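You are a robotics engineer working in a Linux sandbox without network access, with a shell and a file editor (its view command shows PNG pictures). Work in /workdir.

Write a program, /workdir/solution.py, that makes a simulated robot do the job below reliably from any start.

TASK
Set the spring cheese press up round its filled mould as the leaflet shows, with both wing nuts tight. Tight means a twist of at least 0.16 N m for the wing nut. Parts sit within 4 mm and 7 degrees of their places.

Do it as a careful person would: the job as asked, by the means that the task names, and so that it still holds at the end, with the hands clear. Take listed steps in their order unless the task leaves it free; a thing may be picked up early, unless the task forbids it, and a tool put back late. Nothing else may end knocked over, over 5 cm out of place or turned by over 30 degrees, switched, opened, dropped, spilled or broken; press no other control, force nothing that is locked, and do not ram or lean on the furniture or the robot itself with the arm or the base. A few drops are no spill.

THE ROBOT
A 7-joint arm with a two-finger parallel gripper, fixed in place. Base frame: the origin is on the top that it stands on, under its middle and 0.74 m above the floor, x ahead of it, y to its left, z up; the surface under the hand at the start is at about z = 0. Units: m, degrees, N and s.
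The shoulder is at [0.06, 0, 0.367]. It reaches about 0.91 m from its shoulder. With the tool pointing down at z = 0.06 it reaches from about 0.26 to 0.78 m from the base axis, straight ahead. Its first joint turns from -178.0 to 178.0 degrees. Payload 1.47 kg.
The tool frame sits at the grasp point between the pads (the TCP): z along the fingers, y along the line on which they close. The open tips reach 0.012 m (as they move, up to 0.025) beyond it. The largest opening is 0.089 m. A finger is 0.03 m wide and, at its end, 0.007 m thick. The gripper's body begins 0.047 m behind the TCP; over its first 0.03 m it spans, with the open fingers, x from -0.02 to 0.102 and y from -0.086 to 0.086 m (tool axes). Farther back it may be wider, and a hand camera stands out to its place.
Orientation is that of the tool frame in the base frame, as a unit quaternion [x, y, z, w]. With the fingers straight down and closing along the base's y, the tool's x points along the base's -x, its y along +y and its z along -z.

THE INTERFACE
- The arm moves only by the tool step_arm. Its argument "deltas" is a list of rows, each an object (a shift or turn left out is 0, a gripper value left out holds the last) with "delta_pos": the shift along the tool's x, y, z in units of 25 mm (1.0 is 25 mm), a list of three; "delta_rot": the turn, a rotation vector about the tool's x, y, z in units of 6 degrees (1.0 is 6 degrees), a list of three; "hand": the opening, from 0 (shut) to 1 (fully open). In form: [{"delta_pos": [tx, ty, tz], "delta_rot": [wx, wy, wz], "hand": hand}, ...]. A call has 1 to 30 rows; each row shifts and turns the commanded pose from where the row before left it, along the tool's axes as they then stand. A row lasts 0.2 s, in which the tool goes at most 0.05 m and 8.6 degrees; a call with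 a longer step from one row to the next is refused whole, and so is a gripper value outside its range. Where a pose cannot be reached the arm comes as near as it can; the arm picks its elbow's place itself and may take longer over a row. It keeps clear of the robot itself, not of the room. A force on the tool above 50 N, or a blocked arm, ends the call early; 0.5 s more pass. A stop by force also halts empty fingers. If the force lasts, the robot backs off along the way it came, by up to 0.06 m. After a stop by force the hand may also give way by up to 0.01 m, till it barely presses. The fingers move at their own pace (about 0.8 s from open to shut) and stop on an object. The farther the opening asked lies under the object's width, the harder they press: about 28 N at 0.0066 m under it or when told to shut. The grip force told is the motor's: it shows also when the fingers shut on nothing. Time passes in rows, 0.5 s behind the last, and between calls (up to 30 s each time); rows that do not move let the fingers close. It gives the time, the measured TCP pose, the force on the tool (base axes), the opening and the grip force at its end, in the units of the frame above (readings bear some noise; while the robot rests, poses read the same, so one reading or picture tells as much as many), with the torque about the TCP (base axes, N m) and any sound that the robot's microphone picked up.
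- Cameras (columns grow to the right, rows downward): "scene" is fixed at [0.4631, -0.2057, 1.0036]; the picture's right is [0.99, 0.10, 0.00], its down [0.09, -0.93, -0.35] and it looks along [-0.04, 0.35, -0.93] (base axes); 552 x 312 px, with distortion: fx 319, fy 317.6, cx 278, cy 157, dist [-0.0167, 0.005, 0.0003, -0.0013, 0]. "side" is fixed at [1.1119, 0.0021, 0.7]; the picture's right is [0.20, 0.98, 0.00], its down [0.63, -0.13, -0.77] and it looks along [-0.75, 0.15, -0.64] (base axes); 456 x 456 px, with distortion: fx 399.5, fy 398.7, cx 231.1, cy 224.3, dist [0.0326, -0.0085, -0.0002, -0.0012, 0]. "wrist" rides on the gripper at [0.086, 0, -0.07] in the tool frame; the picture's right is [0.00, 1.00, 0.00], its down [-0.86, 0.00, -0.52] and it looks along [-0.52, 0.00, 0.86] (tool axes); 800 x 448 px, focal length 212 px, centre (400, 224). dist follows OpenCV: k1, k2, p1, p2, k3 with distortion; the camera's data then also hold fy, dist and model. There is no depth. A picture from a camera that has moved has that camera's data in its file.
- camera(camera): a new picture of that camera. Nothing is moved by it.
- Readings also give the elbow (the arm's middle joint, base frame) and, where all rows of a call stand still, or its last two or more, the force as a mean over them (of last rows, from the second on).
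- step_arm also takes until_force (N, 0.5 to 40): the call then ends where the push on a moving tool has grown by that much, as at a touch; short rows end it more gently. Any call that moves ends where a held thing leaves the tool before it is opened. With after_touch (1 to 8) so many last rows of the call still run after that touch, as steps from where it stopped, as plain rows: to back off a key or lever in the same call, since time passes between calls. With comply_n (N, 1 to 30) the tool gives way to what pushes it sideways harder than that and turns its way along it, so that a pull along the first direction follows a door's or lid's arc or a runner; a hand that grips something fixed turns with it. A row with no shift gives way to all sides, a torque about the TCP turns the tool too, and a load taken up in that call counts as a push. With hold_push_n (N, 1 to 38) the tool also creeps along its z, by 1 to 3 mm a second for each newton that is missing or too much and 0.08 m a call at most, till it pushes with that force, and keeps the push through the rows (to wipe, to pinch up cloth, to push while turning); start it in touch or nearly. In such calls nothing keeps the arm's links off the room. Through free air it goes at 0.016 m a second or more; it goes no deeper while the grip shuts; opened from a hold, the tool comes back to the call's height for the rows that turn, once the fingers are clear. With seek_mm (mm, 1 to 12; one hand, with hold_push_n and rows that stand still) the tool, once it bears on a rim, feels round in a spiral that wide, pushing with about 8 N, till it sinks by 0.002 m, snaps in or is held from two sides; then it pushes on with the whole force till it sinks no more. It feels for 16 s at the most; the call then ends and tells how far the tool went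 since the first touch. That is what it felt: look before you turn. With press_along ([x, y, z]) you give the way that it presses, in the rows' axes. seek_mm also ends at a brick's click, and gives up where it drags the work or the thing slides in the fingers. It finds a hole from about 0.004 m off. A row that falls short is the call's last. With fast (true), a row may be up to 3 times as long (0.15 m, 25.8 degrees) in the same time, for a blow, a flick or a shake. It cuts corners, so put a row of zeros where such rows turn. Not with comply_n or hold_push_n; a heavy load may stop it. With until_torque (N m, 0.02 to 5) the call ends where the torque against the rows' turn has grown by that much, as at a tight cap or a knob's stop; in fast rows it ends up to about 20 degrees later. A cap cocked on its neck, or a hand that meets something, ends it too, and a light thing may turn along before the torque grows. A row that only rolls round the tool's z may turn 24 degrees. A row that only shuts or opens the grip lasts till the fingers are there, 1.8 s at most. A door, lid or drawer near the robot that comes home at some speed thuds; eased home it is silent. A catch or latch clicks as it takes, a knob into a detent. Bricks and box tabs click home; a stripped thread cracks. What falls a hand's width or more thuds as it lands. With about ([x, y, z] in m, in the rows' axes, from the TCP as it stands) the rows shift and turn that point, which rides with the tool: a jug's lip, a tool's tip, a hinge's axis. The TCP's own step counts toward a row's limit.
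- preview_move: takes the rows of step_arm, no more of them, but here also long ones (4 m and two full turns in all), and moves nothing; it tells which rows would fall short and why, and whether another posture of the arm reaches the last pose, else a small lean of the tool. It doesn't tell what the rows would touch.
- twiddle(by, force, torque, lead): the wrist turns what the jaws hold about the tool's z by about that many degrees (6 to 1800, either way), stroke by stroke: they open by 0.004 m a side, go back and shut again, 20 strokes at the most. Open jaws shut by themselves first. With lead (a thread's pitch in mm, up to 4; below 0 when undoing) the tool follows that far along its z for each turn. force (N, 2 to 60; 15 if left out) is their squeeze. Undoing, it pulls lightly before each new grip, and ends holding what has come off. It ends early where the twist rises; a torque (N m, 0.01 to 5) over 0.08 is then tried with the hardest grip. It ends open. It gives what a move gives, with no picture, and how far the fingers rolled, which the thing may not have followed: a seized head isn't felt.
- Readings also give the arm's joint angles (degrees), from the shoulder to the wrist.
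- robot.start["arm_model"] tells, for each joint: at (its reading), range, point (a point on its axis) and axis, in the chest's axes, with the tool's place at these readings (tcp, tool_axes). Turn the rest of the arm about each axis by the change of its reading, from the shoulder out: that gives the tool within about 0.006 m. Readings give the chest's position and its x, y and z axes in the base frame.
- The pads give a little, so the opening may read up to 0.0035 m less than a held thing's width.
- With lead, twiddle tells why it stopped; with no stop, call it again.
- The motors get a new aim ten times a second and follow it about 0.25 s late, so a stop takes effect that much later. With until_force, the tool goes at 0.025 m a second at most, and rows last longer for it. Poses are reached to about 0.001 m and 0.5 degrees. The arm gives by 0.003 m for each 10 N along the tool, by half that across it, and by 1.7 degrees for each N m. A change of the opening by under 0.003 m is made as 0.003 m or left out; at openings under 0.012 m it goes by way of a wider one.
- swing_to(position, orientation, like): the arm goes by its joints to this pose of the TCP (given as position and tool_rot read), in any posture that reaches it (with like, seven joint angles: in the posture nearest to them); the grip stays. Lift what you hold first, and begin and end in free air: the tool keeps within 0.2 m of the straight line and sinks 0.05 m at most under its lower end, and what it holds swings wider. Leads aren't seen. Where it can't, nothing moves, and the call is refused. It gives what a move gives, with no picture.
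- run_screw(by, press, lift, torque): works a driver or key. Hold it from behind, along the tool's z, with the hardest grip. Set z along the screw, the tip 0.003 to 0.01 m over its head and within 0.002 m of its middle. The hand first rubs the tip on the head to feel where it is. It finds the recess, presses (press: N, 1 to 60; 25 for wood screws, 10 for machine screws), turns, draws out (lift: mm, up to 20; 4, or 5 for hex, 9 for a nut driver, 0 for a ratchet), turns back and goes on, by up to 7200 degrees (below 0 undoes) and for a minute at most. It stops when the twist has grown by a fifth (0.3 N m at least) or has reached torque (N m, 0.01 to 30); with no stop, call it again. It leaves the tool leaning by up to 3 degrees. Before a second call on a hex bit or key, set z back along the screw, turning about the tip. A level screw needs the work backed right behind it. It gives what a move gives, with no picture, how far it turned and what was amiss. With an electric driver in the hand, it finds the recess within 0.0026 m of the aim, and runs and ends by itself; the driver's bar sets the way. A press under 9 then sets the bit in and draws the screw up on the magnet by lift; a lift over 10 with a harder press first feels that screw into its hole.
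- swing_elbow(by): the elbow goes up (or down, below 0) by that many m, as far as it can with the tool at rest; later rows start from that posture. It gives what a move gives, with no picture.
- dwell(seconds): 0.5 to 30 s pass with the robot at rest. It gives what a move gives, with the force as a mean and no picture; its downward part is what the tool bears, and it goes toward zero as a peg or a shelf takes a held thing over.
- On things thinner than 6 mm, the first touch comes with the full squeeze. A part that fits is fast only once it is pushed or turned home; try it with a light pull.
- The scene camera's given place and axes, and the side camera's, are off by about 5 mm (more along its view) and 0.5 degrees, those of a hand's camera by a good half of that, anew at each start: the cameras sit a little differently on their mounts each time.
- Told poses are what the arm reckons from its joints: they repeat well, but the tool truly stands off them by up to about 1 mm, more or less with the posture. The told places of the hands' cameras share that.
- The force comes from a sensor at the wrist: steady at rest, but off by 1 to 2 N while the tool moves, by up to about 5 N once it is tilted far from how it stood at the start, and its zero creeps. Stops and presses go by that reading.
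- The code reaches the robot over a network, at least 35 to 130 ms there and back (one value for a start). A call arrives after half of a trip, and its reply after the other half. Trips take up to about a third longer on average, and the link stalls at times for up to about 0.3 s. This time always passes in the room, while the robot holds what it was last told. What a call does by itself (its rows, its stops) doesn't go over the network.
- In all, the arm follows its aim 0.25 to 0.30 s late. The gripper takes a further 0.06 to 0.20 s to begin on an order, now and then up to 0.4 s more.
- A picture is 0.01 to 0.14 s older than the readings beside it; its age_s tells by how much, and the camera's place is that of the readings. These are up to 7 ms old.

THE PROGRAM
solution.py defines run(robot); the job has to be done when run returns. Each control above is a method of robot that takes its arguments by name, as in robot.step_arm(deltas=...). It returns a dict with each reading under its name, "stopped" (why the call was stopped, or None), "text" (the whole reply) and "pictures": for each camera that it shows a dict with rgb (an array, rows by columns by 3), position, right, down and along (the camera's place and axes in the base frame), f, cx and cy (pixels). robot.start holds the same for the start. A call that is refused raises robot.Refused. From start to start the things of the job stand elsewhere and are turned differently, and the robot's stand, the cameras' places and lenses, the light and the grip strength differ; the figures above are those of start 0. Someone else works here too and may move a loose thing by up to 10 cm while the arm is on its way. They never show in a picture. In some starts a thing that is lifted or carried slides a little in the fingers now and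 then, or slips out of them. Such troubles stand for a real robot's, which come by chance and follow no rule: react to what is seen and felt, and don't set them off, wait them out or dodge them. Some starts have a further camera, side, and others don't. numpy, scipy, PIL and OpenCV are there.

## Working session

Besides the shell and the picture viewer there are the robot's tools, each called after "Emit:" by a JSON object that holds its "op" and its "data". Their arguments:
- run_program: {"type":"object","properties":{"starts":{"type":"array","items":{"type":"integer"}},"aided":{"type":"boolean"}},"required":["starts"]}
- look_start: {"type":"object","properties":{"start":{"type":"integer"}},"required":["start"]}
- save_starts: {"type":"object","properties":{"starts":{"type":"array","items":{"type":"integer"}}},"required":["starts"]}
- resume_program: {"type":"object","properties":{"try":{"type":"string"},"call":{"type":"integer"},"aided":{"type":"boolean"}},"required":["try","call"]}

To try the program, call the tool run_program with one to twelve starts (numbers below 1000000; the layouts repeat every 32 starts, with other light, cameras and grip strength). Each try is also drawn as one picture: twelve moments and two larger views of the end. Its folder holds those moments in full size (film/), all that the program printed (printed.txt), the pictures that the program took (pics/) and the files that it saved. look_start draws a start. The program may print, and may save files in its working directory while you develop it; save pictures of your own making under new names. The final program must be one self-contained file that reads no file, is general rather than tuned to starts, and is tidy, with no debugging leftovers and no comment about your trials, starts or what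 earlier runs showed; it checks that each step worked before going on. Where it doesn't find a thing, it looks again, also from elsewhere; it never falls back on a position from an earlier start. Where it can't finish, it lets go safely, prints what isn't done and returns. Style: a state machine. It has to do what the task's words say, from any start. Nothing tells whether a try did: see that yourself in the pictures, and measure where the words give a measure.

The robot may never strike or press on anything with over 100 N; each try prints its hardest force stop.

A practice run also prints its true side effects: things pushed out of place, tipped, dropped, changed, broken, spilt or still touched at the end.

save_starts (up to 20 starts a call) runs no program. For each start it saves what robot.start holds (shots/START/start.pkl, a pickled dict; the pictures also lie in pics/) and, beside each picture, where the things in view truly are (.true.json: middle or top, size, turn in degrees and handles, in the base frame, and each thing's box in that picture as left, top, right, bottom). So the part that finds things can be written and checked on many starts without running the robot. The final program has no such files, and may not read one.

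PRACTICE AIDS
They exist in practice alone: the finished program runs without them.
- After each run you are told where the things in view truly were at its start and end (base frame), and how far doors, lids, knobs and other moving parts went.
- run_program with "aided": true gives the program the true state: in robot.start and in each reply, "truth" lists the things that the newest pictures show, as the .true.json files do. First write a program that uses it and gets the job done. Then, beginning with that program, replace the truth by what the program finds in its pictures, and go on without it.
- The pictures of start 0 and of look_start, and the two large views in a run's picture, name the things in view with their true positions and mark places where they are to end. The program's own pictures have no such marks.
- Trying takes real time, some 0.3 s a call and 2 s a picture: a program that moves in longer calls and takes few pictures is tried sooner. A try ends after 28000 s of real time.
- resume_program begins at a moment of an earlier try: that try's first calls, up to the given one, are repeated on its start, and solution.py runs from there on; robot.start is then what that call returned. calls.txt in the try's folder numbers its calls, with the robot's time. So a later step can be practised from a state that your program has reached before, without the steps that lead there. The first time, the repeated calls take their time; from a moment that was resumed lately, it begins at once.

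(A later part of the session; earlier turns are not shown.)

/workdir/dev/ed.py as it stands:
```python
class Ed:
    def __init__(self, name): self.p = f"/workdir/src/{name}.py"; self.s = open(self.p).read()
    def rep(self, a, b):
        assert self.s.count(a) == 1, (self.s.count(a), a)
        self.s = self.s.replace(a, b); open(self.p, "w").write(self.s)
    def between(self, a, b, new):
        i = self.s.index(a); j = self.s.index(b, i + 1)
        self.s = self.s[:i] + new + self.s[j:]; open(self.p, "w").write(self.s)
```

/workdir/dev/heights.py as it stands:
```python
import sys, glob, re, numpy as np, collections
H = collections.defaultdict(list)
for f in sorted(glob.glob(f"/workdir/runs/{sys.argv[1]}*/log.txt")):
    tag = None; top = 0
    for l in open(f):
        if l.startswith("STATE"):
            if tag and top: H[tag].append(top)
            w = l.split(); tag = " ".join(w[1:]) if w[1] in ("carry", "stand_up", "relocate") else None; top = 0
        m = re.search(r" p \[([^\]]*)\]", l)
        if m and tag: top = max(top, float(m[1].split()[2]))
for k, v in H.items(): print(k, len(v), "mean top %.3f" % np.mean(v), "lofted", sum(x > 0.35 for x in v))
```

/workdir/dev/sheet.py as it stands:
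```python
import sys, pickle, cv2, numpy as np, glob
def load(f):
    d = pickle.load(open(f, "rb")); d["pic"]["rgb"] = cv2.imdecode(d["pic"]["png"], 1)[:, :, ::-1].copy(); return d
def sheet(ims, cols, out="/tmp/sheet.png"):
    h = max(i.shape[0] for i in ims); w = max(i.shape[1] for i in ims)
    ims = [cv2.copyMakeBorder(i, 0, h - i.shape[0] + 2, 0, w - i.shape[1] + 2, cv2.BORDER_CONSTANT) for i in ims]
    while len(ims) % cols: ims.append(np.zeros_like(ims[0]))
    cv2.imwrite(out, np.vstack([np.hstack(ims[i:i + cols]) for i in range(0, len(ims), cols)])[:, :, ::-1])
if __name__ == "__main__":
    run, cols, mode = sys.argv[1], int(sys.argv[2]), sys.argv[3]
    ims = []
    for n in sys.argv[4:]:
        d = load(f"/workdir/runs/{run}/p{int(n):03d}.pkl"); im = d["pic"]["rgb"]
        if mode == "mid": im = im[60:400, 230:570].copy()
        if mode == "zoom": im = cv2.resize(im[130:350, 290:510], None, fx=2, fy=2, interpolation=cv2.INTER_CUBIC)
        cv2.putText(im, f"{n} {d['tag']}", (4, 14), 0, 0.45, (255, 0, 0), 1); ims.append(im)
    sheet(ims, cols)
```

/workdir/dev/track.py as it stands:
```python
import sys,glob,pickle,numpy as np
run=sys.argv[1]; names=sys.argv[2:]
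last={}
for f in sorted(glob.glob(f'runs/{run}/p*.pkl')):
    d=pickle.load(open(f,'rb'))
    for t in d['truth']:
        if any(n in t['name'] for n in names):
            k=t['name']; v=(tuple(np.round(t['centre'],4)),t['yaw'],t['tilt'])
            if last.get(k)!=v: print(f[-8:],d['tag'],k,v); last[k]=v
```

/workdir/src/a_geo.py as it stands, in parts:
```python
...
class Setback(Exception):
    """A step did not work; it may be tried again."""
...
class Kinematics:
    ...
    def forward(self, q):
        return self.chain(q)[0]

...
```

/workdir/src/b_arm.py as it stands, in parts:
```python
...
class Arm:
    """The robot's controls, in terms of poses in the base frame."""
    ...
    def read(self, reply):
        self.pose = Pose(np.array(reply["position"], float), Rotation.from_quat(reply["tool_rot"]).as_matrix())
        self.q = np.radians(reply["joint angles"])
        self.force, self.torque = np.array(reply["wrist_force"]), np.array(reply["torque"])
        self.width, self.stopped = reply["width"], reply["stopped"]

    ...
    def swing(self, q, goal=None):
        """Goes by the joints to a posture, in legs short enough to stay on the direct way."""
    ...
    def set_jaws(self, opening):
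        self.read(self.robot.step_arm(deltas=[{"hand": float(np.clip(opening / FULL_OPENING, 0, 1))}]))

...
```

```bash
cd /workdir && python3 dev/heights.py 042; python3 dev/summ.py 042 | cut -c1-170; python3 dev/track.py 042_start338 "cross bar" | sed 's/np.float64//g'; grep -n -B7 "SETBACK it found no way" runs/042_start340/log.txt | cut -c1-200
```

```text
carry drip dish 14 mean top 0.284 lofted 1
carry mould 13 mean top 0.285 lofted 2
carry follower 13 mean top 0.273 lofted 0
carry cross bar 13 mean top 0.263 lofted 2
carry spring 23 mean top 0.260 lofted 1
carry collar 22 mean top 0.253 lofted 0
stand_up wing nut 26 mean top 0.166 lofted 1
carry wing nut 22 mean top 0.252 lofted 0
relocate wing nut 4 mean top 0.171 lofted 0
relocate cross bar 1 mean top 0.140 lofted 0
042_start332 probes - | maxF (np.float64(5.4), '566.9 run_down wing nut') | torques ['0.24', '0.24']
042_start333 probes - | maxF (np.float64(6.3), '388.2 start_thread wing nut') | torques ['0.24', '0.27']
042_start334 probes spr3 | maxF (np.float64(7.6), '528.8 start_thread wing nut') | torques ['0.25', '0.25']
     124.6 carry mould: SETBACK the mould has slipped
     364.9 pick collar: FIT collar q 0.00 err [-48.4  68.6  -0.5] yaw 0.0 lean 0/0
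     364.9 pick collar: SETBACK the collar is not where it was
042_start335 probes spr3 | maxF (np.float64(5.8), '527.9 start_thread wing nut') | torques ['0.24', '0.24']
     110.2 pick mould: FIT mould q 0.04 err [-35.6 -47.5  -0. ] yaw 0.0 lean 0/0
     110.2 pick mould: SETBACK the mould is not where it was
042_start336 probes spr3 win2 | maxF (np.float64(9.4), '584.6 start_thread wing nut') | torques ['0.24', '0.24']
     76.3 pick drip dish: FIT drip dish q 0.04 err [-39.1 -45.1   0.2] yaw 0.0 lean 0/0
     76.3 pick drip dish: SETBACK the drip dish is not where it was
     420.9 align collar: HAND collar q 0.27 err [-0.1  0.2  1.3] yaw 0.0 lean 1/0
042_start337 probes spr3 | maxF (np.float64(7.2), '633.5 run_down wing nut') | torques ['0.26', '0.28']
     11.8 look_round None: leaflet err [ 8.3  2.5 -0.1] yaw -0.6 lean 0/0
     215.2 pick spring: FIT spring q 0.25 err [ 1.6 -0.1 -0. ] yaw 0.0 lean 0/0
     228.6 align spring: HAND spring q 0.25 err [ 0.5 -0.2 -0.2] yaw 0.0 lean 0/0
042_start338 probes - | maxF (np.float64(4.6), '129.8 enter mould') | torques []
     11.3 look_round None: leaflet err [5.8 2.1 0.1] yaw -0.7 lean 0/0
     181.2 carry cross bar: SETBACK the cross bar has slipped
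     198.4 survey cross bar: cross bar err [-0.  -0.3  0. ] yaw 0.2 lean 0/180
     235.0 pick cross bar: FIT cross bar q 0.82 err [-0.1 -0.2 -0. ] yaw 0.2 lean 0/180
     238.6 pick cross bar: FIT cross bar q 0.82 err [ 0.1 -0.1 -0.2] yaw 0.2 lean 0/180
     244.2 carry cross bar: SETBACK the cross bar has slipped
     259.5 survey cross bar: cross bar err [-3.5 -0.2 -7. ] yaw 0.3 lean 0/32
     294.6 pick cross bar: FIT cross bar q 0.48 err [-2.2 -2.3 17.9] yaw 0.2 lean 2/32
     294.6 pick cross bar: SETBACK the cross bar is not where it was
     313.5 survey cross bar: cross bar err [-3.3 -0.7 -7. ] yaw 0.3 lean 0/32
     313.5 survey cross bar: wing nut err [ 2.4  2.9 -0. ] yaw 30.4 lean 90/90
     349.5 pick cross bar: FIT cross bar q 0.45 err [-0.6 -2.9 18.5] yaw 0.2 lean 2/32
042_start339 probes win2 | maxF (np.float64(5.4), '978.8 run_down wing nut') | torques ['0.25', '0.24']
     163.4 carry follower: SETBACK the follower has slipped
     486.1 relocate wing nut
     519.6 stand_up wing nut: SETBACK the wing nut has slipped
     626.4 stand_up wing nut: FIT wing nut q 0.13 err [ 8.8  2.9 -0.4] yaw 67.1 lean 121/90
     626.4 stand_up wing nut: SETBACK the wing nut is not where it was
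042_start340 probes win2 | maxF (np.float64(5.8), '627.7 start_thread wing nut') | torques ['0.25', '0.27']
     9.1 look_round None: leaflet err [ 5.1 -3.7  0.1] yaw -0.2 lean 0/0
     91.5 carry drip dish: SETBACK it found no way there; nothing moved
     97.6 carry drip dish: SETBACK it found no way there; nothing moved
     99.7 recover drip dish: SETBACK it found no way there; nothing moved
     292.8 relocate cross bar
042_start341 probes win2 | maxF (np.float64(9.0), '386.6 start_thread wing nut') | torques ['0.24', '0.26']
     404.4 relocate wing nut
042_start342 probes spr3 | maxF (np.float64(6.4), '704.3 start_thread wing nut') | torques ['0.25', '0.24']
     267.3 carry spring: SETBACK the spring has slipped
     447.4 relocate wing nut
     477.4 pick wing nut: FIT wing nut q 0.44 err [ 0.6  0.  -0. ] yaw 8.3 lean 90/90
     481.7 pick wing nut: FIT wing nut q 0.36 err [ 1.1  0.4 -0.1] yaw 12.3 lean 90/90
     488.7 pick wing nut: SETBACK the jaws missed the wing nut
     555.2 stand_up wing nut: SETBACK the held thing left the tool; the commanded pose is now the measured one
     633.4 stand_up wing nut: FIT wing nut q 0.01 err [-11.  -22.1  -0.5] yaw -77.3 lean 0/0
     633.4 stand_up wing nut: SETBACK the wing nut is not where it was
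     717.9 pick wing nut: FIT wing nut q 0.00 err [36.5 56.5 -0.4] yaw -46.5 lean 121/90
     717.9 pick wing nut: SETBACK the wing nut is not where it was
     777.4 relocate wing nut
     829.2 stand_up wing nut: FIT wing nut q 0.18 err [-0.5 -0.4 -0.5] yaw -29.3 lean 0/0
042_start343 probes spr2 | maxF (np.float64(6.5), '467.9 start_thread wing nut') | torques ['0.29', '0.27']
     10.7 look_round None: leaflet err [7.  1.9 0.2] yaw 0.2 lean 0/0
p001.pkl look_round None cross bar (((0.401), (-0.099), (0.009)), 66.0, 0)
p028.pkl survey cross bar cross bar (((0.461), (-0.124), (0.009)), 75.0, 180)
p036.pkl survey cross bar cross bar (((0.512), (-0.139), (0.016)), 71.0, 32)
76-  82.5 follow p [0.2437 0.097  0.0353] e [ 0.   0.3 -0.3] [0.  0.  0.1] F [0.1 0.  0.3] T [0.01 0.02 0.  ] w 0.0239 [ 78  62 -58 171 -58 -66  25]   [('until_force', 8)]
77-  84.0 set_jaws p [0.2437 0.097  0.0354] e [ 0.   0.3 -0.2] [0.  0.  0.1] F [0.3 0.2 0.2] T [-0.02  0.01 -0.01] w 0.0044 [ 78  62 -58 171 -58 -66  25]   
78-  85.0 follow p [0.2434 0.0968 0.0611] e [-0.3  0.1  0.5] [0.  0.  0.1] F [-0.1 -0.1 -1. ] T [-0.03 -0.05  0.  ] w 0.0044 [ 83  58 -68 172 -67 -64  28]   
79-  85.9 follow p [0.2566 0.102  0.0606] e [ 0.4  0.2 -0. ] [0.  0.  0.1] F [-0.4 -0.3 -1. ] T [ 0.   -0.11 -0.01] w 0.0044 [ 82  57 -68 170 -69 -62  31]   
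80-STATE carry drip dish
81-  89.9 follow p [0.2561 0.1028 0.3399] e [-0.1  1.  -0.3] [0.  0.  0.1] F [ 0.   0.2 -1.4] T [-0.05 -0.04  0.  ] w 0.0044 [ 108   61 -135  147 -132  -89   70]   
82-  91.5 swing p [0.4648 0.086  0.2388] e [-0.   0.9 -0.3] [0.  0.  0.2] F [ 0.  -0.4 -1.1] T [0.04 0.   0.02] w 0.0044 [  88   44 -101  141  -99  -51   44]   
83:SETBACK it found no way there; nothing moved
84-STATE recover drip dish
85-  92.8 rest p [0.4648 0.0856 0.239 ] e [-0.   0.5 -0.1] [-0.1  0.1  0.1] F [ 0.2 -0.5 -1.1] T [0.06 0.01 0.03] w 0.0044 [  88   44 -101  141  -99  -51   44]   
86-  93.9 follow p [0.4645 0.0845 0.2635] e [-0.3 -1.1  0.5] [0. 0. 0.] F [ 0.4 -0.5 -1.2] T [0.06 0.05 0.02] w 0.0044 [  89   45 -105  138 -103  -54   49]   
87-STATE carry drip dish
88-  95.7 follow p [0.4649 0.0849 0.3403] e [ 0.1 -0.7  0.6] [0. 0. 0.] F [ 0.2 -0.5 -1.2] T [0.06 0.01 0.02] w 0.0044 [  90   47 -114  128 -113  -65   59]   
89-  97.6 swing p [0.6221 0.0056 0.3003] e [-0.1 -0.3  0.3] [0.2 0.  0.1] F [ 0.2 -0.7 -1.3] T [0.09 0.03 0.07] w 0.004 [ 67  31 -85 127 -83 -28   7]   
90:SETBACK it found no way there; nothing moved
91-STATE recover drip dish
92-  98.8 rest p [0.6221 0.0056 0.3004] e [-0.1 -0.3  0.4] [0. 0. 0.] F [ 0.2 -0.7 -1.3] T [0.1  0.03 0.07] w 0.004 [ 67  31 -85 127 -83 -28   7]   
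93-  99.7 follow p [0.6221 0.0056 0.3004] e [0. 0. 0.] [0. 0. 0.] F [ 0.2 -0.7 -1.3] T [0.1  0.03 0.07] w 0.004 [ 67  31 -85 127 -83 -28   7]   
94-  99.7 swing p [0.6221 0.0056 0.3004] e [0. 0. 0.] [0. 0. 0.] F [ 0.2 -0.7 -1.3] T [0.1  0.03 0.07] w 0.004 [ 67  31 -85 127 -83 -28   7]   
95:SETBACK it found no way there; nothing moved
```

```bash
cd /workdir && awk '/STATE plan cross bar/{f=1} f' runs/042_start338/log.txt | grep -v "^    [bldmfsc][aeropl][sailrl][efplil]\|CANDIDATES [bl]\|MOUNT\|CANDIDATES [wsc][ipo]\|swing\|    wing" | cut -c1-170 | head -130
```

```text
STATE plan cross bar
STATE pick cross bar
  169.9 set_jaws p [0.4512 0.1305 0.1851] e [-1.   0.4  0. ] [0.2 0.2 0.1] F [ 0.  -0.3 -0.3] T [0.04 0.02 0.01] w 0.0465 [ 18   4   0 139   2  39 -29]   
  PIC 26 
  FIT cross bar q 0.82 err [-0.6 -0.1  0.1] yaw 0.3 lean 0/0
  175.4 follow p [ 0.4004 -0.0987  0.0595] e [0.  0.4 0.1] [ 0.2 -0.1  0. ] F [-0.3  0.  -0.1] T [ 0.   -0.05  0.01] w 0.0465 [-16  18   0 152   1  10 -84]   [('until_for
  PIC 27 
  FIT cross bar q 0.82 err [-0.7  0.3 -0.1] yaw 0.3 lean 0/0
  177.5 follow p [ 0.4007 -0.0987  0.0301] e [ 0.4 -0.   0.7] [ 0.2 -0.1  0. ] F [ 0.  -0.3 -0.1] T [0.05 0.01 0.01] w 0.0465 [-16  25   0 150   1   5 -84]   [('until_for
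  178.7 set_jaws p [ 0.4007 -0.0988  0.0302] e [ 0.4 -0.1  0.8] [ 0.2 -0.1  0. ] F [-0.7 -1.7  0.6] T [ 0.35 -0.11 -0.01] w 0.03 [-16  25   0 150   1   5 -84]   
  179.7 follow p [ 0.3998 -0.0991  0.055 ] e [-0.5 -0.4  0.6] [ 0.2 -0.1  0. ] F [-0.1  0.  -1.1] T [ 0.   -0.02  0.  ] w 0.03 [-16  19   0 152   1   9 -84]   
STATE carry cross bar
  181.2 follow p [ 0.3996 -0.0985  0.161 ] e [0. 0. 0.] [0. 0. 0.] F [-0.5 -0.2 -0.6] T [ 0.04 -0.05  0.  ] w 0.0185 [-16  -3   0 153   0  30 -83] stopped in row 4: the h
SETBACK the cross bar has slipped
STATE recover cross bar
  182.2 rest p [ 0.3996 -0.0985  0.161 ] e [0. 0. 0.] [-0.   0.3  0. ] F [-0.3 -0.2 -0.3] T [ 0.02 -0.04  0.  ] w 0.0185 [-16  -3   0 153   0  31 -83]   
  184.3 follow p [ 0.399  -0.0984  0.2634] e [-0.6  0.1  0.4] [-0.  -0.2 -0. ] F [-0.3 -0.2 -0.2] T [ 0.03 -0.04  0.01] w 0.0185 [-16 -18   0 146   0  52 -83]   
STATE survey cross bar
  185.9 set_jaws p [ 0.399  -0.0984  0.2633] e [-0.6  0.1  0.3] [-0.  -0.2 -0. ] F [-0.2 -0.2 -0.2] T [ 0.03 -0.03  0.01] w 0.0888 [-16 -18   0 146   0  52 -83]   
  PIC 28 
  PIC 29 
  PIC 30 
  PIC 31 
  PIC 32 
  PIC 33 
  CANDIDATES cross bar [0.71, 0.07, 0.09, 0.1, 0.11, 0.14]
  FOUND 
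    cross bar err [-0.  -0.3  0. ] yaw 0.2 lean 0/180
STATE choose cross bar
STATE plan cross bar
STATE pick cross bar
  229.9 set_jaws p [0.2096 0.3279 0.3104] e [0.3 0.4 0.4] [ 0.  0. -0.] F [ 0.   0.1 -0.7] T [-0.02  0.    0.  ] w 0.0479 [ 64 -20   1 140   0  60 -86]   
  PIC 34 
  FIT cross bar q 0.82 err [-0.1 -0.2 -0. ] yaw 0.2 lean 0/180
  238.6 follow p [ 0.4609 -0.1242  0.0592] e [-0.  -0.  -0.2] [ 0.3  0.1 -0.1] F [-0.2  0.  -0.6] T [ 0.   -0.04  0.  ] w 0.0479 [-16  25  -1 138   2  17  86]   [('until_
  PIC 35 
  FIT cross bar q 0.82 err [ 0.1 -0.1 -0.2] yaw 0.2 lean 0/180
  240.6 follow p [ 0.4613 -0.124   0.0288] e [ 0.2  0.1 -0.6] [ 0.3  0.1 -0.1] F [ 0.  -0.1 -0.4] T [0.03 0.   0.  ] w 0.0479 [-16  30   0 137   2  13  86]   [('until_for
  241.8 set_jaws p [ 0.4616 -0.124   0.0302] e [0.5 0.1 0.8] [ 0.3  0.1 -0.1] F [ 0.   0.1 -0.4] T [-0.01  0.    0.  ] w 0.03 [-16  30   0 137   2  13  86]   
  242.9 follow p [ 0.4607 -0.1241  0.0544] e [-0.4  0.  -0. ] [ 0.2  0.1 -0.1] F [-0.1  0.1 -1.4] T [ 0.   -0.01  0.01] w 0.03 [-16  26  -1 138   2  16  86]   
STATE carry cross bar
  244.2 follow p [ 0.4602 -0.124   0.1612] e [0. 0. 0.] [0. 0. 0.] F [-0.7  0.4 -1.1] T [-0.04 -0.07  0.01] w 0.0179 [-15   7  -3 139   1  34  87] stopped in row 4: the h
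SETBACK the cross bar has slipped
STATE recover cross bar
  245.3 rest p [ 0.4605 -0.1236  0.1608] e [ 0.3  0.4 -0.4] [0.1 0.1 0. ] F [-0.3  0.1 -0.6] T [-0.01 -0.04  0.01] w 0.0179 [-15   7  -3 139   1  34  87]   
  247.4 follow p [ 0.4604 -0.124   0.2631] e [-0.1 -0.4  0.1] [0. 0. 0.] F [-0.2  0.  -0.7] T [ 0.01 -0.01  0.  ] w 0.0179 [-14  -5  -3 134   0  51  88]   
STATE survey cross bar
  249.2 set_jaws p [ 0.4605 -0.124   0.2632] e [ 0.  -0.4  0.2] [0. 0. 0.] F [-0.1  0.1 -0.8] T [0. 0. 0.] w 0.0888 [-14  -5  -3 133   0  52  88]   
  PIC 36 
  PIC 37 
  PIC 38 
  PIC 39 
  PIC 40 
  PIC 41 
  CANDIDATES cross bar [0.38, 0.06, 0.35, 0.13, 0.13, 0.13]
  FOUND 
    cross bar err [-3.5 -0.2 -7. ] yaw 0.3 lean 0/32
STATE choose cross bar
STATE plan cross bar
STATE pick cross bar
  291.0 set_jaws p [0.3306 0.2376 0.3098] e [ 0.2  0.  -0.2] [-0.2  0.  -0.2] F [-0.1  0.  -0.6] T [ 0.   -0.02  0.01] w 0.0479 [ 41 -20   0 140   0  60 -35]   
  PIC 42 
  FIT cross bar q 0.48 err [-2.2 -2.3 17.9] yaw 0.2 lean 2/32
SETBACK the cross bar is not where it was
STATE recover cross bar
  296.0 rest p [ 0.5083 -0.1389  0.1295] e [-0.2  0.3  0.1] [-0.1  0.2  0. ] F [-0.2  0.5 -0.5] T [-0.08 -0.04  0.01] w 0.0479 [-17  19   0 129   0  32 -88]   
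  299.2 follow p [ 0.5084 -0.1383  0.2619] e [ 0.1  0.6 -1.1] [0. 0. 0.] F [-0.1  0.2 -0.2] T [-0.05 -0.01  0.  ] w 0.0479 [-17   4   0 123   0  53 -88]   
STATE survey cross bar
  300.7 set_jaws p [ 0.5085 -0.1397  0.2623] e [ 0.2 -0.8 -0.7] [0. 0. 0.] F [-0.2  0.2 -0.5] T [-0.04 -0.03  0.  ] w 0.0885 [-17   4  -1 123   0  53 -88]   
  PIC 43 
  PIC 44 
  PIC 45 
  PIC 46 
  PIC 47 
  PIC 48 
  CANDIDATES cross bar [0.33, 0.29, 0.13, 0.13, 0.11, 0.14]
  FOUND 
    cross bar err [-3.3 -0.7 -7. ] yaw 0.3 lean 0/32
STATE choose cross bar
STATE plan cross bar
STATE pick cross bar
  344.8 set_jaws p [0.2747 0.2887 0.3104] e [-0.4  0.1  0.4] [-0.1 -0.1 -0.1] F [-0.2  0.2 -0.4] T [-0.03 -0.03  0.01] w 0.0484 [ 53 -20   1 140   0  60 -60]   
  PIC 49 
  FIT cross bar q 0.45 err [-0.6 -2.9 18.5] yaw 0.2 lean 2/32
SETBACK the cross bar is not where it was
STATE recover cross bar
  350.9 rest p [ 0.5088 -0.1394  0.1291] e [ 0.1  0.3 -0.3] [0.1 0.1 0.1] F [-0.4  0.2 -0.4] T [-0.03 -0.05  0.01] w 0.0484 [-17  20   0 128   0  32  91]   
  353.3 follow p [ 0.5084 -0.1401  0.2639] e [-0.4 -0.7  0.9] [0. 0. 0.] F [-0.3  0.1 -0.6] T [-0.01 -0.04  0.01] w 0.0484 [-16   4  -1 123   0  53  91]   
STATE survey cross bar
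  354.7 set_jaws p [ 0.5084 -0.14    0.2636] e [-0.4 -0.6  0.6] [0. 0. 0.] F [-0.4  0.1 -0.7] T [-0.02 -0.05  0.01] w 0.0885 [-16   4  -1 123   0  53  91]   
  PIC 50 
  PIC 51 
  PIC 52 
  PIC 53 
  PIC 54 
  PIC 55 
  CANDIDATES cross bar [0.38, 0.2, 0.1, 0.09, 0.13, 0.11]
  FOUND 
    cross bar err [-3.3 -1.2 -7. ] yaw 0.2 lean 0/32
STATE choose cross bar
STATE plan cross bar
STATE pick cross bar
  397.1 set_jaws p [0.2101 0.3272 0.3095] e [-0.1  0.1 -0.5] [ 0.2 -0.1  0. ] F [-0.3  0.1 -0.6] T [ 0.   -0.06  0.01] w 0.0484 [ 64 -20   1 140   0  60 -85]   
  401.6 follow p [ 0.5088 -0.1401  0.1292] e [ 0.1  0.1 -0.2] [0.  0.2 0.2] F [-0.3  0.  -0.3] T [ 0.   -0.05  0.01] w 0.0484 [-18  20   0 128   0  32 -89]   
  PIC 56 
  FIT cross bar q 0.49 err [-1.9 -2.  18.4] yaw 0.1 lean 2/32
SETBACK the cross bar is not where it was
STATE recover cross bar
  403.0 rest p [ 0.5087 -0.1404  0.1294] e [ 0.  -0.2 -0. ] [0.  0.2 0.2] F [-0.3  0.  -0.2] T [ 0.01 -0.05  0.02] w 0.0484 [-18  20   0 129   0  32 -89]   
  405.5 follow p [ 0.5085 -0.1408  0.2624] e [-0.2 -0.4 -0.6] [-0.  -0.2 -0. ] F [-0.3  0.  -0.3] T [ 0.   -0.06  0.02] w 0.0484 [-18   4   0 123   0  53 -89]   
STATE survey cross bar
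  406.9 set_jaws p [ 0.5085 -0.1409  0.2624] e [-0.2 -0.5 -0.6] [0. 0. 0.] F [-0.4 -0.1 -0.3] T [ 0.01 -0.07  0.01] w 0.0885 [-18   4   0 123   0  53 -89]   
  PIC 57 
  PIC 58 
  PIC 59 
  PIC 60 
  PIC 61 
  PIC 62 
  CANDIDATES cross bar [0.38, 0.05, 0.4, 0.11, 0.11, 0.1]
  FOUND 
    cross bar err [174.6 522.5  -1. ] yaw 4.7 lean 90/32
STATE choose cross bar
STATE plan cross bar
SETBACK there is no room to take the cross bar
STATE recover cross bar
  450.6 rest p [0.3311 0.2367 0.3098] e [ 0.6 -0.7 -0.2] [-0.1  0.1  0.1] F [-0.4  0.  -0.6] T [ 0.   -0.06  0.01] w 0.0885 [ 41 -20   0 140   0  60 -35]   
  451.5 follow p [0.3311 0.2367 0.3098] e [0. 0. 0.] [0. 0. 0.] F [-0.4 -0.2 -0.6] T [ 0.04 -0.06  0.01] w 0.0885 [ 41 -20   0 140   0  60 -35]   
STATE survey cross bar
  452.3 set_jaws p [0.3311 0.2367 0.3098] e [0. 0. 0.] [0. 0. 0.] F [-0.5  0.  -0.4] T [ 0.   -0.07  0.01] w 0.0885 [ 41 -20   0 140   0  60 -35]   
  PIC 63 
```

```bash
cd /workdir && python3 dev/sheet.py 042_start338 2 full 35 36 42 49; sed -n 64,125p runs/042_start340/log.txt | cut -c1-190 | grep -v "CANDID\|^    " | head -60; grep -n "2[34][0-9]\.[0-9] s\|24[0-9]\.[0-9] s" runs/042_start338/calls.txt
```

```text
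STATE choose None
STATE plan drip dish
STATE pick drip dish
  67.0 set_jaws p [0.3749 0.1741 0.31  ] e [-0.  -0.3  0. ] [-0.1  0.1 -0.1] F [0.1 0.4 0. ] T [-0.05  0.03  0.  ] w 0.0239 [ 29 -20   0 140   0  60 -60]   
  73.8 swing p [0.3668 0.1619 0.2005] e [-0.4  0.6  0.5] [-0.3 -0.1 -0. ] F [-0.4  0.  -0.2] T [ 0.   -0.03  0.  ] w 0.0239 [  90   67  -97  138 -101  -81   71]   
  75.3 swing p [0.2432 0.0963 0.2001] e [0.  0.1 0.1] [ 0.1 -0.3  0.1] F [0.4 0.2 0. ] T [0.01 0.08 0.  ] w 0.0239 [ 102   71 -114  168 -109  -82   52]   
  76.6 follow p [0.2426 0.0967 0.1361] e [-0.6  0.5  0.5] [0.  0.2 0.2] F [0.  0.1 0.2] T [0.   0.01 0.  ] w 0.0239 [ 99  60 -97 172 -94 -69  45]   
  PIC 11 
  FIT drip dish q 0.67 err [0.3 0.4 0.1] yaw 0.0 lean 0/0
  80.3 follow p [0.2436 0.0967 0.0658] e [-0.1  0.3  0.2] [0.  0.  0.1] F [0.  0.  0.3] T [0.   0.01 0.  ] w 0.0239 [ 84  57 -70 173 -69 -64  29]   [('until_force', 8)]
  PIC 12 
  FIT drip dish q 0.65 err [0.3 0.6 0.1] yaw 0.0 lean 0/0
  82.5 follow p [0.2437 0.097  0.0353] e [ 0.   0.3 -0.3] [0.  0.  0.1] F [0.1 0.  0.3] T [0.01 0.02 0.  ] w 0.0239 [ 78  62 -58 171 -58 -66  25]   [('until_force', 8)]
  84.0 set_jaws p [0.2437 0.097  0.0354] e [ 0.   0.3 -0.2] [0.  0.  0.1] F [0.3 0.2 0.2] T [-0.02  0.01 -0.01] w 0.0044 [ 78  62 -58 171 -58 -66  25]   
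  85.0 follow p [0.2434 0.0968 0.0611] e [-0.3  0.1  0.5] [0.  0.  0.1] F [-0.1 -0.1 -1. ] T [-0.03 -0.05  0.  ] w 0.0044 [ 83  58 -68 172 -67 -64  28]   
  85.9 follow p [0.2566 0.102  0.0606] e [ 0.4  0.2 -0. ] [0.  0.  0.1] F [-0.4 -0.3 -1. ] T [ 0.   -0.11 -0.01] w 0.0044 [ 82  57 -68 170 -69 -62  31]   
STATE carry drip dish
  89.9 follow p [0.2561 0.1028 0.3399] e [-0.1  1.  -0.3] [0.  0.  0.1] F [ 0.   0.2 -1.4] T [-0.05 -0.04  0.  ] w 0.0044 [ 108   61 -135  147 -132  -89   70]   
  91.5 swing p [0.4648 0.086  0.2388] e [-0.   0.9 -0.3] [0.  0.  0.2] F [ 0.  -0.4 -1.1] T [0.04 0.   0.02] w 0.0044 [  88   44 -101  141  -99  -51   44]   
SETBACK it found no way there; nothing moved
STATE recover drip dish
  92.8 rest p [0.4648 0.0856 0.239 ] e [-0.   0.5 -0.1] [-0.1  0.1  0.1] F [ 0.2 -0.5 -1.1] T [0.06 0.01 0.03] w 0.0044 [  88   44 -101  141  -99  -51   44]   
  93.9 follow p [0.4645 0.0845 0.2635] e [-0.3 -1.1  0.5] [0. 0. 0.] F [ 0.4 -0.5 -1.2] T [0.06 0.05 0.02] w 0.0044 [  89   45 -105  138 -103  -54   49]   
STATE carry drip dish
  95.7 follow p [0.4649 0.0849 0.3403] e [ 0.1 -0.7  0.6] [0. 0. 0.] F [ 0.2 -0.5 -1.2] T [0.06 0.01 0.02] w 0.0044 [  90   47 -114  128 -113  -65   59]   
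  97.6 swing p [0.6221 0.0056 0.3003] e [-0.1 -0.3  0.3] [0.2 0.  0.1] F [ 0.2 -0.7 -1.3] T [0.09 0.03 0.07] w 0.004 [ 67  31 -85 127 -83 -28   7]   
SETBACK it found no way there; nothing moved
STATE recover drip dish
  98.8 rest p [0.6221 0.0056 0.3004] e [-0.1 -0.3  0.4] [0. 0. 0.] F [ 0.2 -0.7 -1.3] T [0.1  0.03 0.07] w 0.004 [ 67  31 -85 127 -83 -28   7]   
  99.7 follow p [0.6221 0.0056 0.3004] e [0. 0. 0.] [0. 0. 0.] F [ 0.2 -0.7 -1.3] T [0.1  0.03 0.07] w 0.004 [ 67  31 -85 127 -83 -28   7]   
  99.7 swing p [0.6221 0.0056 0.3004] e [0. 0. 0.] [0. 0. 0.] F [ 0.2 -0.7 -1.3] T [0.1  0.03 0.07] w 0.004 [ 67  31 -85 127 -83 -28   7]   
SETBACK it found no way there; nothing moved
STATE recover drip dish
  101.1 rest p [0.6221 0.0056 0.3004] e [0. 0. 0.] [0. 0. 0.] F [ 0.2 -0.6 -1.3] T [0.09 0.03 0.06] w 0.004 [ 67  31 -85 127 -83 -28   7]   
  102.0 follow p [0.6221 0.0056 0.3004] e [0. 0. 0.] [0. 0. 0.] F [ 0.3 -0.7 -1.4] T [0.1  0.02 0.07] w 0.004 [ 67  31 -85 127 -83 -28   7]   
  107.2 swing p [ 0.3619 -0.4282  0.1354] e [-0.6  0.2  0.1] [ 0.3  0.2 -0.2] F [-0.1 -0.3 -1.3] T [0.04 0.06 0.01] w 0.004 [-58  24   4 123 -17  26  51]   
  110.9 follow p [ 0.3623 -0.4281  0.0602] e [-0.2  0.3 -0.1] [-0.   0.  -0.1] F [ 0.  -0.1 -1.3] T [0.02 0.05 0.01] w 0.004 [-54  35   0 122 -20  16  54]   [('until_force', 8)]
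  114.4 follow p [ 0.362  -0.4286  0.0356] e [-0.5 -0.2  1.3] [-0.   0.  -0.1] F [ 0.2 -0.1 -0.5] T [ 0.02  0.07 -0.01] w 0.004 [-53  39  -2 121 -21  13  55]   [('until_force', 3)]
  115.7 set_jaws p [ 0.3622 -0.4285  0.0343] e [-0.3 -0.1 -0. ] [-0.   0.  -0.1] F [0.  0.1 0. ] T [0.   0.   0.01] w 0.0167 [-53  39  -2 121 -21  13  55]   
  117.3 follow p [ 0.3619 -0.4281  0.1348] e [-0.6  0.3  0.5] [-0.   0.  -0.1] F [ 0.  -0.1  0. ] T [0.03 0.02 0.  ] w 0.0167 [-58  24   4 124 -18  26  51]   
STATE survey drip dish
  118.9 set_jaws p [ 0.3625 -0.4288  0.1346] e [-0.  -0.4  0.3] [-0.1 -0.1 -0. ] F [ 0.   0.1 -0.1] T [-0.01  0.    0.  ] w 0.0887 [-58  24   4 124 -18  26  51]   
  PIC 13 
  120.9 swing p [ 0.3743 -0.1752  0.31  ] e [-0.1 -0.1  0. ] [-0.4 -0.   0. ] F [ 0.1  0.3 -0.2] T [-0.03  0.02  0.  ] w 0.0887 [-29 -20   0 140   0  60  35]   
  PIC 14 
  123.9 swing p [ 0.4519 -0.1759  0.3102] e [-0.4 -0.2  0.2] [ 0.1  0.  -0.1] F [ 0.3 -0.6 -0.2] T [0.09 0.04 0.03] w 0.0887 [-25 -21  -2 151  32  26 -54]   
  PIC 15 
  126.4 swing p [0.5174 0.0462 0.3099] e [-0.1 -1.  -0.1] [0.1 0.2 0.1] F [ 0.1 -0.6 -0.1] T [0.1  0.03 0.04] w 0.0887 [  4 -15   0 146  34  26 -56]   
  PIC 16 
  128.1 swing p [0.4073 0.2514 0.3098] e [-1.  -0.7 -0.2] [-0.2 -0.  -0.1] F [ 0.1 -0.9 -0.4] T [0.15 0.03 0.03] w 0.0887 [ 33 -22   0 151  33  26 -55]   
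  PIC 17 
  130.7 swing p [0.3325 0.2355 0.3101] e [ 0.4 -0.2  0.1] [ 0.1 -0.1  0. ] F [0.1 0.2 0. ] T [-0.01  0.02  0.  ] w 0.0887 [ 40 -20   0 140   0  60 -85]   
  PIC 18 
  MOUNT [ 0.1014 -0.8575 -1.4749] [0.0824 0.0257 0.3361] -0.0449999999999996 4.569964
116:116 232.5 s swing_to
117:117 235.0 s swing_to
118:118 235.1 s camera
119:119 238.6 s step_arm
120:120 238.7 s camera
121:121 240.6 s step_arm
122:122 241.8 s step_arm
123:123 242.9 s step_arm
124:124 244.2 s step_arm
125:125 245.3 s dwell
126:126 247.4 s step_arm
127:127 249.2 s step_arm
128:128 249.2 s camera
```

View /tmp/sheet.png

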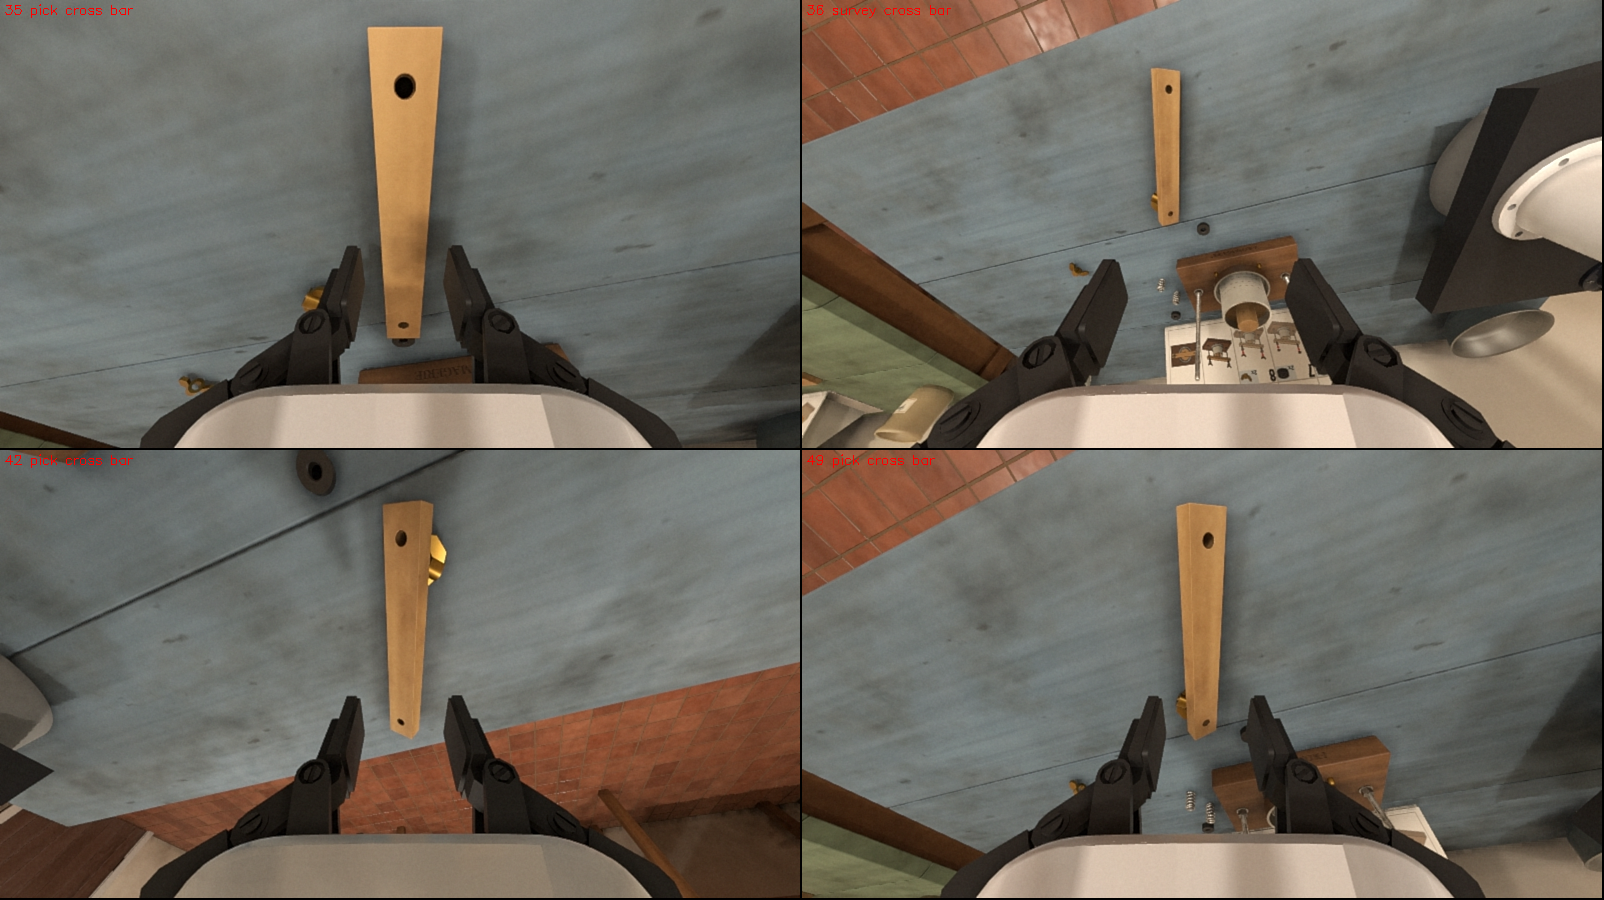

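```bash
cd /workdir && grep -l "no way there" runs/*/printed.txt | head; grep -n " 8[5-9]\.[0-9] s\| 9[0-9]\.[0-9] s" runs/042_start340/calls.txt; cat src/a_geo.py src/b_arm.py > /tmp/head.py; cat /tmp/head.py - > solution.py <<'EOF'


def run(robot):
    arm = Arm(robot); kin = arm.kin; np.set_printoptions(precision=3, suppress=True)
    q0 = arm.q.copy(); print(np.degrees(q0))
    step = np.radians([-20, -17, 34, -6, 33, 38, -26])
    print([kin.forward(q0 + step * t).p for t in np.linspace(0, 3, 13)])
    def go(q, like=True):
        pose = kin.forward(q)
        try:
            r = robot.swing_to(position=pose.p.tolist(), orientation=Rotation.from_matrix(pose.R).as_quat().tolist(), **({"like": np.degrees(q).tolist()} if like else {}))
            print("ok ", np.degrees(q).round(), r["joint angles"], r["time_s"]); return True
        except robot.Refused as e:
            print("REF", np.degrees(q).round(), e); return False
    for t in (1, 0.9, 1.1, 0.75, 0.5, 1.25, 1.5, 2, 3):
        if go(q0 + step * t): go(q0)
EOF
```

```text
runs/016_start1/printed.txt
runs/016_start6/printed.txt
runs/018_start12/printed.txt
runs/019_start9/printed.txt
runs/038_start290/printed.txt
runs/042_start340/printed.txt
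35:35 85.0 s step_arm
36:36 85.9 s step_arm
37:37 89.9 s step_arm
38:38 91.5 s swing_to
39:39 92.8 s dwell
40:40 93.9 s step_arm
41:41 95.7 s step_arm
42:42 97.6 s swing_to
43:43 98.8 s dwell
44:44 99.7 s step_arm
```

Emit:
{"op": "resume_program", "data": {"try": "042_start340", "call": 38}}

```text
start 340: the program ran to its end; ended at 103 s after 13 calls; force stops 0; side effects: press dish is still touched; picture: runs/043_start340/film.png
truly, at the start (base frame, m): press base middle [0.427, -0.039, 0.096], turned -45.0 degrees; drip dish middle [0.2, 0.126, 0.01], turned -42.0 degrees; filled cheese mould middle [0.314, 0.185, 0.036], turned -145.0 degrees; cheese follower middle [0.716, -0.145, 0.022], turned -44.0 degrees; cross bar middle [0.193, -0.159, 0.009], turned 25.0 degrees; press spring middle [0.618, -0.025, 0.014], turned -21.0 degrees; thrust collar middle [0.532, -0.254, 0.005], turned 65.0 degrees; press spring middle [0.553, 0.059, 0.014], turned 45.0 degrees; thrust collar middle [0.577, -0.12, 0.005], turned -146.0 degrees; wing nut middle [0.439, -0.274, 0.008], turned 81.0 degrees; wing nut middle [0.262, -0.259, 0.008], turned 127.0 degrees; cheese press leaflet middle [0.589, 0.205, 0.133], turned -46.0 degrees
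truly, at the end (base frame, m): press base middle [0.427, -0.039, 0.096], turned -45.0 degrees; drip dish middle [0.432, 0.104, 0.195], turned -35.0 degrees; filled cheese mould middle [0.314, 0.185, 0.036], turned -145.0 degrees; cheese follower middle [0.716, -0.145, 0.022], turned -44.0 degrees; cross bar middle [0.193, -0.159, 0.009], turned 25.0 degrees; press spring middle [0.618, -0.025, 0.014], turned -21.0 degrees; thrust collar middle [0.532, -0.254, 0.005], turned 65.0 degrees; press spring middle [0.553, 0.059, 0.014], turned 45.0 degrees; thrust collar middle [0.577, -0.12, 0.005], turned -146.0 degrees; wing nut middle [0.439, -0.274, 0.008], turned 81.0 degrees; wing nut middle [0.262, -0.259, 0.008], turned 127.0 degrees; cheese press leaflet middle [0.589, 0.205, 0.133], turned -46.0 degrees
[  87.6   43.6 -101.   140.8  -98.8  -50.7   44.4]
[array([0.465, 0.086, 0.238]), array([0.505, 0.086, 0.223]), array([0.54 , 0.086, 0.214]), array([0.569, 0.086, 0.21 ]), array([0.589, 0.086, 0.211]), array([0.602, 0.086, 0.215]), array([0.605, 0.089, 0.222]), array([0.6  , 0.096, 0.233]), array([0.586, 0.109, 0.247]), array([0.563, 0.127, 0.265]), array([0.532, 0.151, 0.287]), array([0.492, 0.179, 0.313]), array([0.445, 0.211, 0.342])]
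ok  [ 68.  27. -67. 135. -66. -13.  18.] [67.4, 26.6, -67.0, 134.4, -67.4, -12.6, 19.7] 93.8
REF [  88.   44. -101.  141.  -99.  -51.   44.] it found no way there; nothing moved
ok  [ 70.  28. -70. 135. -69. -16.  21.] [70.3, 28.3, -70.9, 136.1, -67.2, -16.6, 19.2] 94.9
ok  [  88.   44. -101.  141.  -99.  -51.   44.] [87.9, 42.7, -100.9, 140.8, -99.2, -49.7, 44.8] 96.4
REF [ 66.  25. -64. 134. -62.  -9.  16.] it found no way there; nothing moved
ok  [ 73.  31. -76. 136. -74. -22.  25.] [71.8, 28.5, -73.9, 137.2, -71.7, -20.2, 21.3] 98.0
ok  [  88.   44. -101.  141.  -99.  -51.   44.] [88.3, 42.6, -101.2, 140.9, -99.3, -49.5, 44.4] 99.5
ok  [ 78.  35. -84. 138. -82. -32.  31.] [77.7, 38.8, -85.1, 137.2, -82.0, -35.1, 33.2] 100.7
ok  [  88.   44. -101.  141.  -99.  -51.   44.] [87.7, 42.6, -100.8, 140.8, -99.3, -49.8, 44.3] 101.9
REF [ 63.  22. -58. 133. -58.  -3.  12.] it found no way there; nothing moved
REF [ 58.  18. -50. 132. -49.   6.   5.] it found no way there; nothing moved
REF [ 48.  10. -33. 129. -33.  25.  -8.] it found no way there; nothing moved
REF [ 28.  -7.   1. 123.   0.  63. -34.] it found no way there; nothing moved
```

```bash
cd /workdir && grep -B6 -A8 "no way there" runs/038_start290/log.txt | cut -c1-190
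```

```text
STATE plan spring
STATE pick spring
  227.3 set_jaws p [0.4401 0.1632 0.2515] e [-0.3 -0.4  0.7] [-0.2 -0.1 -0.2] F [-0.1  0.1  0.4] T [-0.02 -0.02 -0.01] w 0.0324 [ 21  -4   2 135   0  50  19]   
  228.6 swing p [0.4461 0.1654 0.3602] e [ 0.1 -0.   0.2] [ 0.2 -0.1 -0. ] F [-0.4  0.1  0.5] T [-0.01 -0.07 -0.02] w 0.0324 [ 21 -11   2 123   1  68  19]   
  229.9 swing p [0.4687 0.0972 0.3601] e [0.1 0.3 0.1] [ 0.2  0.  -0.1] F [0.  0.  0.4] T [ 0.    0.01 -0.02] w 0.0324 [ 13 -11   0 123   0  68  -2]   
  233.2 swing p [0.2951 0.003  0.0918] e [0.2 0.5 0.3] [-0.1 -0.   0.3] F [ 1.  -0.2  0.2] T [ 0.03  0.12 -0.06] w 0.0324 [-64  22  67 153 -41  52  26]   
SETBACK it found no way there; nothing moved
STATE recover spring
  234.4 rest p [0.2953 0.0029 0.0918] e [0.4 0.4 0.3] [-0.   0.1  0.1] F [0.5 0.  0.4] T [ 0.02  0.04 -0.04] w 0.0324 [-64  22  67 153 -41  52  26]   
  237.5 follow p [0.2937 0.0018 0.2626] e [-1.6 -1.1 -0.4] [0. 0. 0.] F [0.7 0.1 0.4] T [ 0.01  0.07 -0.03] w 0.0324 [-111   38  126  146  -31   88   23]   
STATE survey spring
  239.2 set_jaws p [0.294  0.0019 0.2623] e [-1.3 -1.  -0.7] [-0.   0.1 -0. ] F [0.3 0.1 0.4] T [ 0.01  0.02 -0.02] w 0.0888 [-111   38  126  146  -31   88   23]   
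  PIC 31 
  244.7 swing p [0.4203 0.0015 0.3101] e [ 0.3 -0.2  0.1] [-0.1 -0.2 -0.2] F [0.  0.2 0.1] T [-0.02 -0.01 -0.01] w 0.0888 [  0 -20   1 140   0  60  35]   
  PIC 32 
```

```bash
cd /workdir && python3 - <<'EOF'
import sys; sys.path.insert(0,'dev')
from ed import Ed
e=Ed('b_arm')
e.between('''    def swing(self, q, goal=None):''','''    def set_jaws(''','''    def swing(self, q, goal=None):
        """Goes by the joints to a posture, in legs short enough to stay on the direct way."""
        start, lengths = self.q, [45, 28, 18, 10, 60]    # of a leg; if one is refused, the next is tried
        while lengths:
            legs = int(np.abs(q - start)[:6].max() / np.radians(lengths[0])) + 1
            posture = start + (q - start) / legs
            pose = goal if goal is not None and legs == 1 else self.kin.forward(posture)
            try:
                self.read(self.robot.swing_to(position=pose.p.tolist(), like=np.degrees(posture).tolist(),
                                              orientation=Rotation.from_matrix(pose.R).as_quat().tolist()))
            except self.robot.Refused:
                lengths.pop(0)
                continue
            start, self.aim = posture, self.pose if self.stopped else pose
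            if self.stopped:
                raise Setback(self.stopped)
            if legs == 1:
                return
        raise Setback("the arm finds no way there")

''')
e.rep('''        for detour, height in itertools.product((None, self.outward, self.aloft), (0, 0.14, 0.20, 0.26, 0.30, 0.34)):
''','''        heights = (0, 0.14, 0.20, 0.26, 0.30, 0.34)
        for height, detour in [*itertools.product(heights, (None, self.outward)), *((z, self.aloft) for z in heights)]:
''')
EOF
cat src/a_geo.py src/b_arm.py - > solution.py <<'EOF'


def run(robot):
    arm = Arm(robot); kin = arm.kin; np.set_printoptions(precision=3, suppress=True)
    inner = robot.swing_to
    class R:
        Refused = robot.Refused
        def swing_to(self, **k):
            try: r = inner(**k)
            except robot.Refused: print("  REF", np.round(k["like"])); raise
            print("  ok ", np.round(k["like"]), np.round(r["joint angles"])); return r
    arm.robot = R()
    for q in ([28, -7, 1, 123, 0, 63, -34], [108, 61, -135, 147, -132, -89, 70], [28, -7, 1, 123, 0, 63, -34], [90, 47, -114, 128, -113, -65, 59], [-2, -17, 2, 124, 7, 83, -149], [67, 31, -85, 127, -83, -28, 7], [-58, 0, 4, 123, -17, 56, 51]):
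        print(q)
        try: arm.swing(np.radians(q))
        except Setback as e: print(e)
EOF
```

```text
(no output)
```

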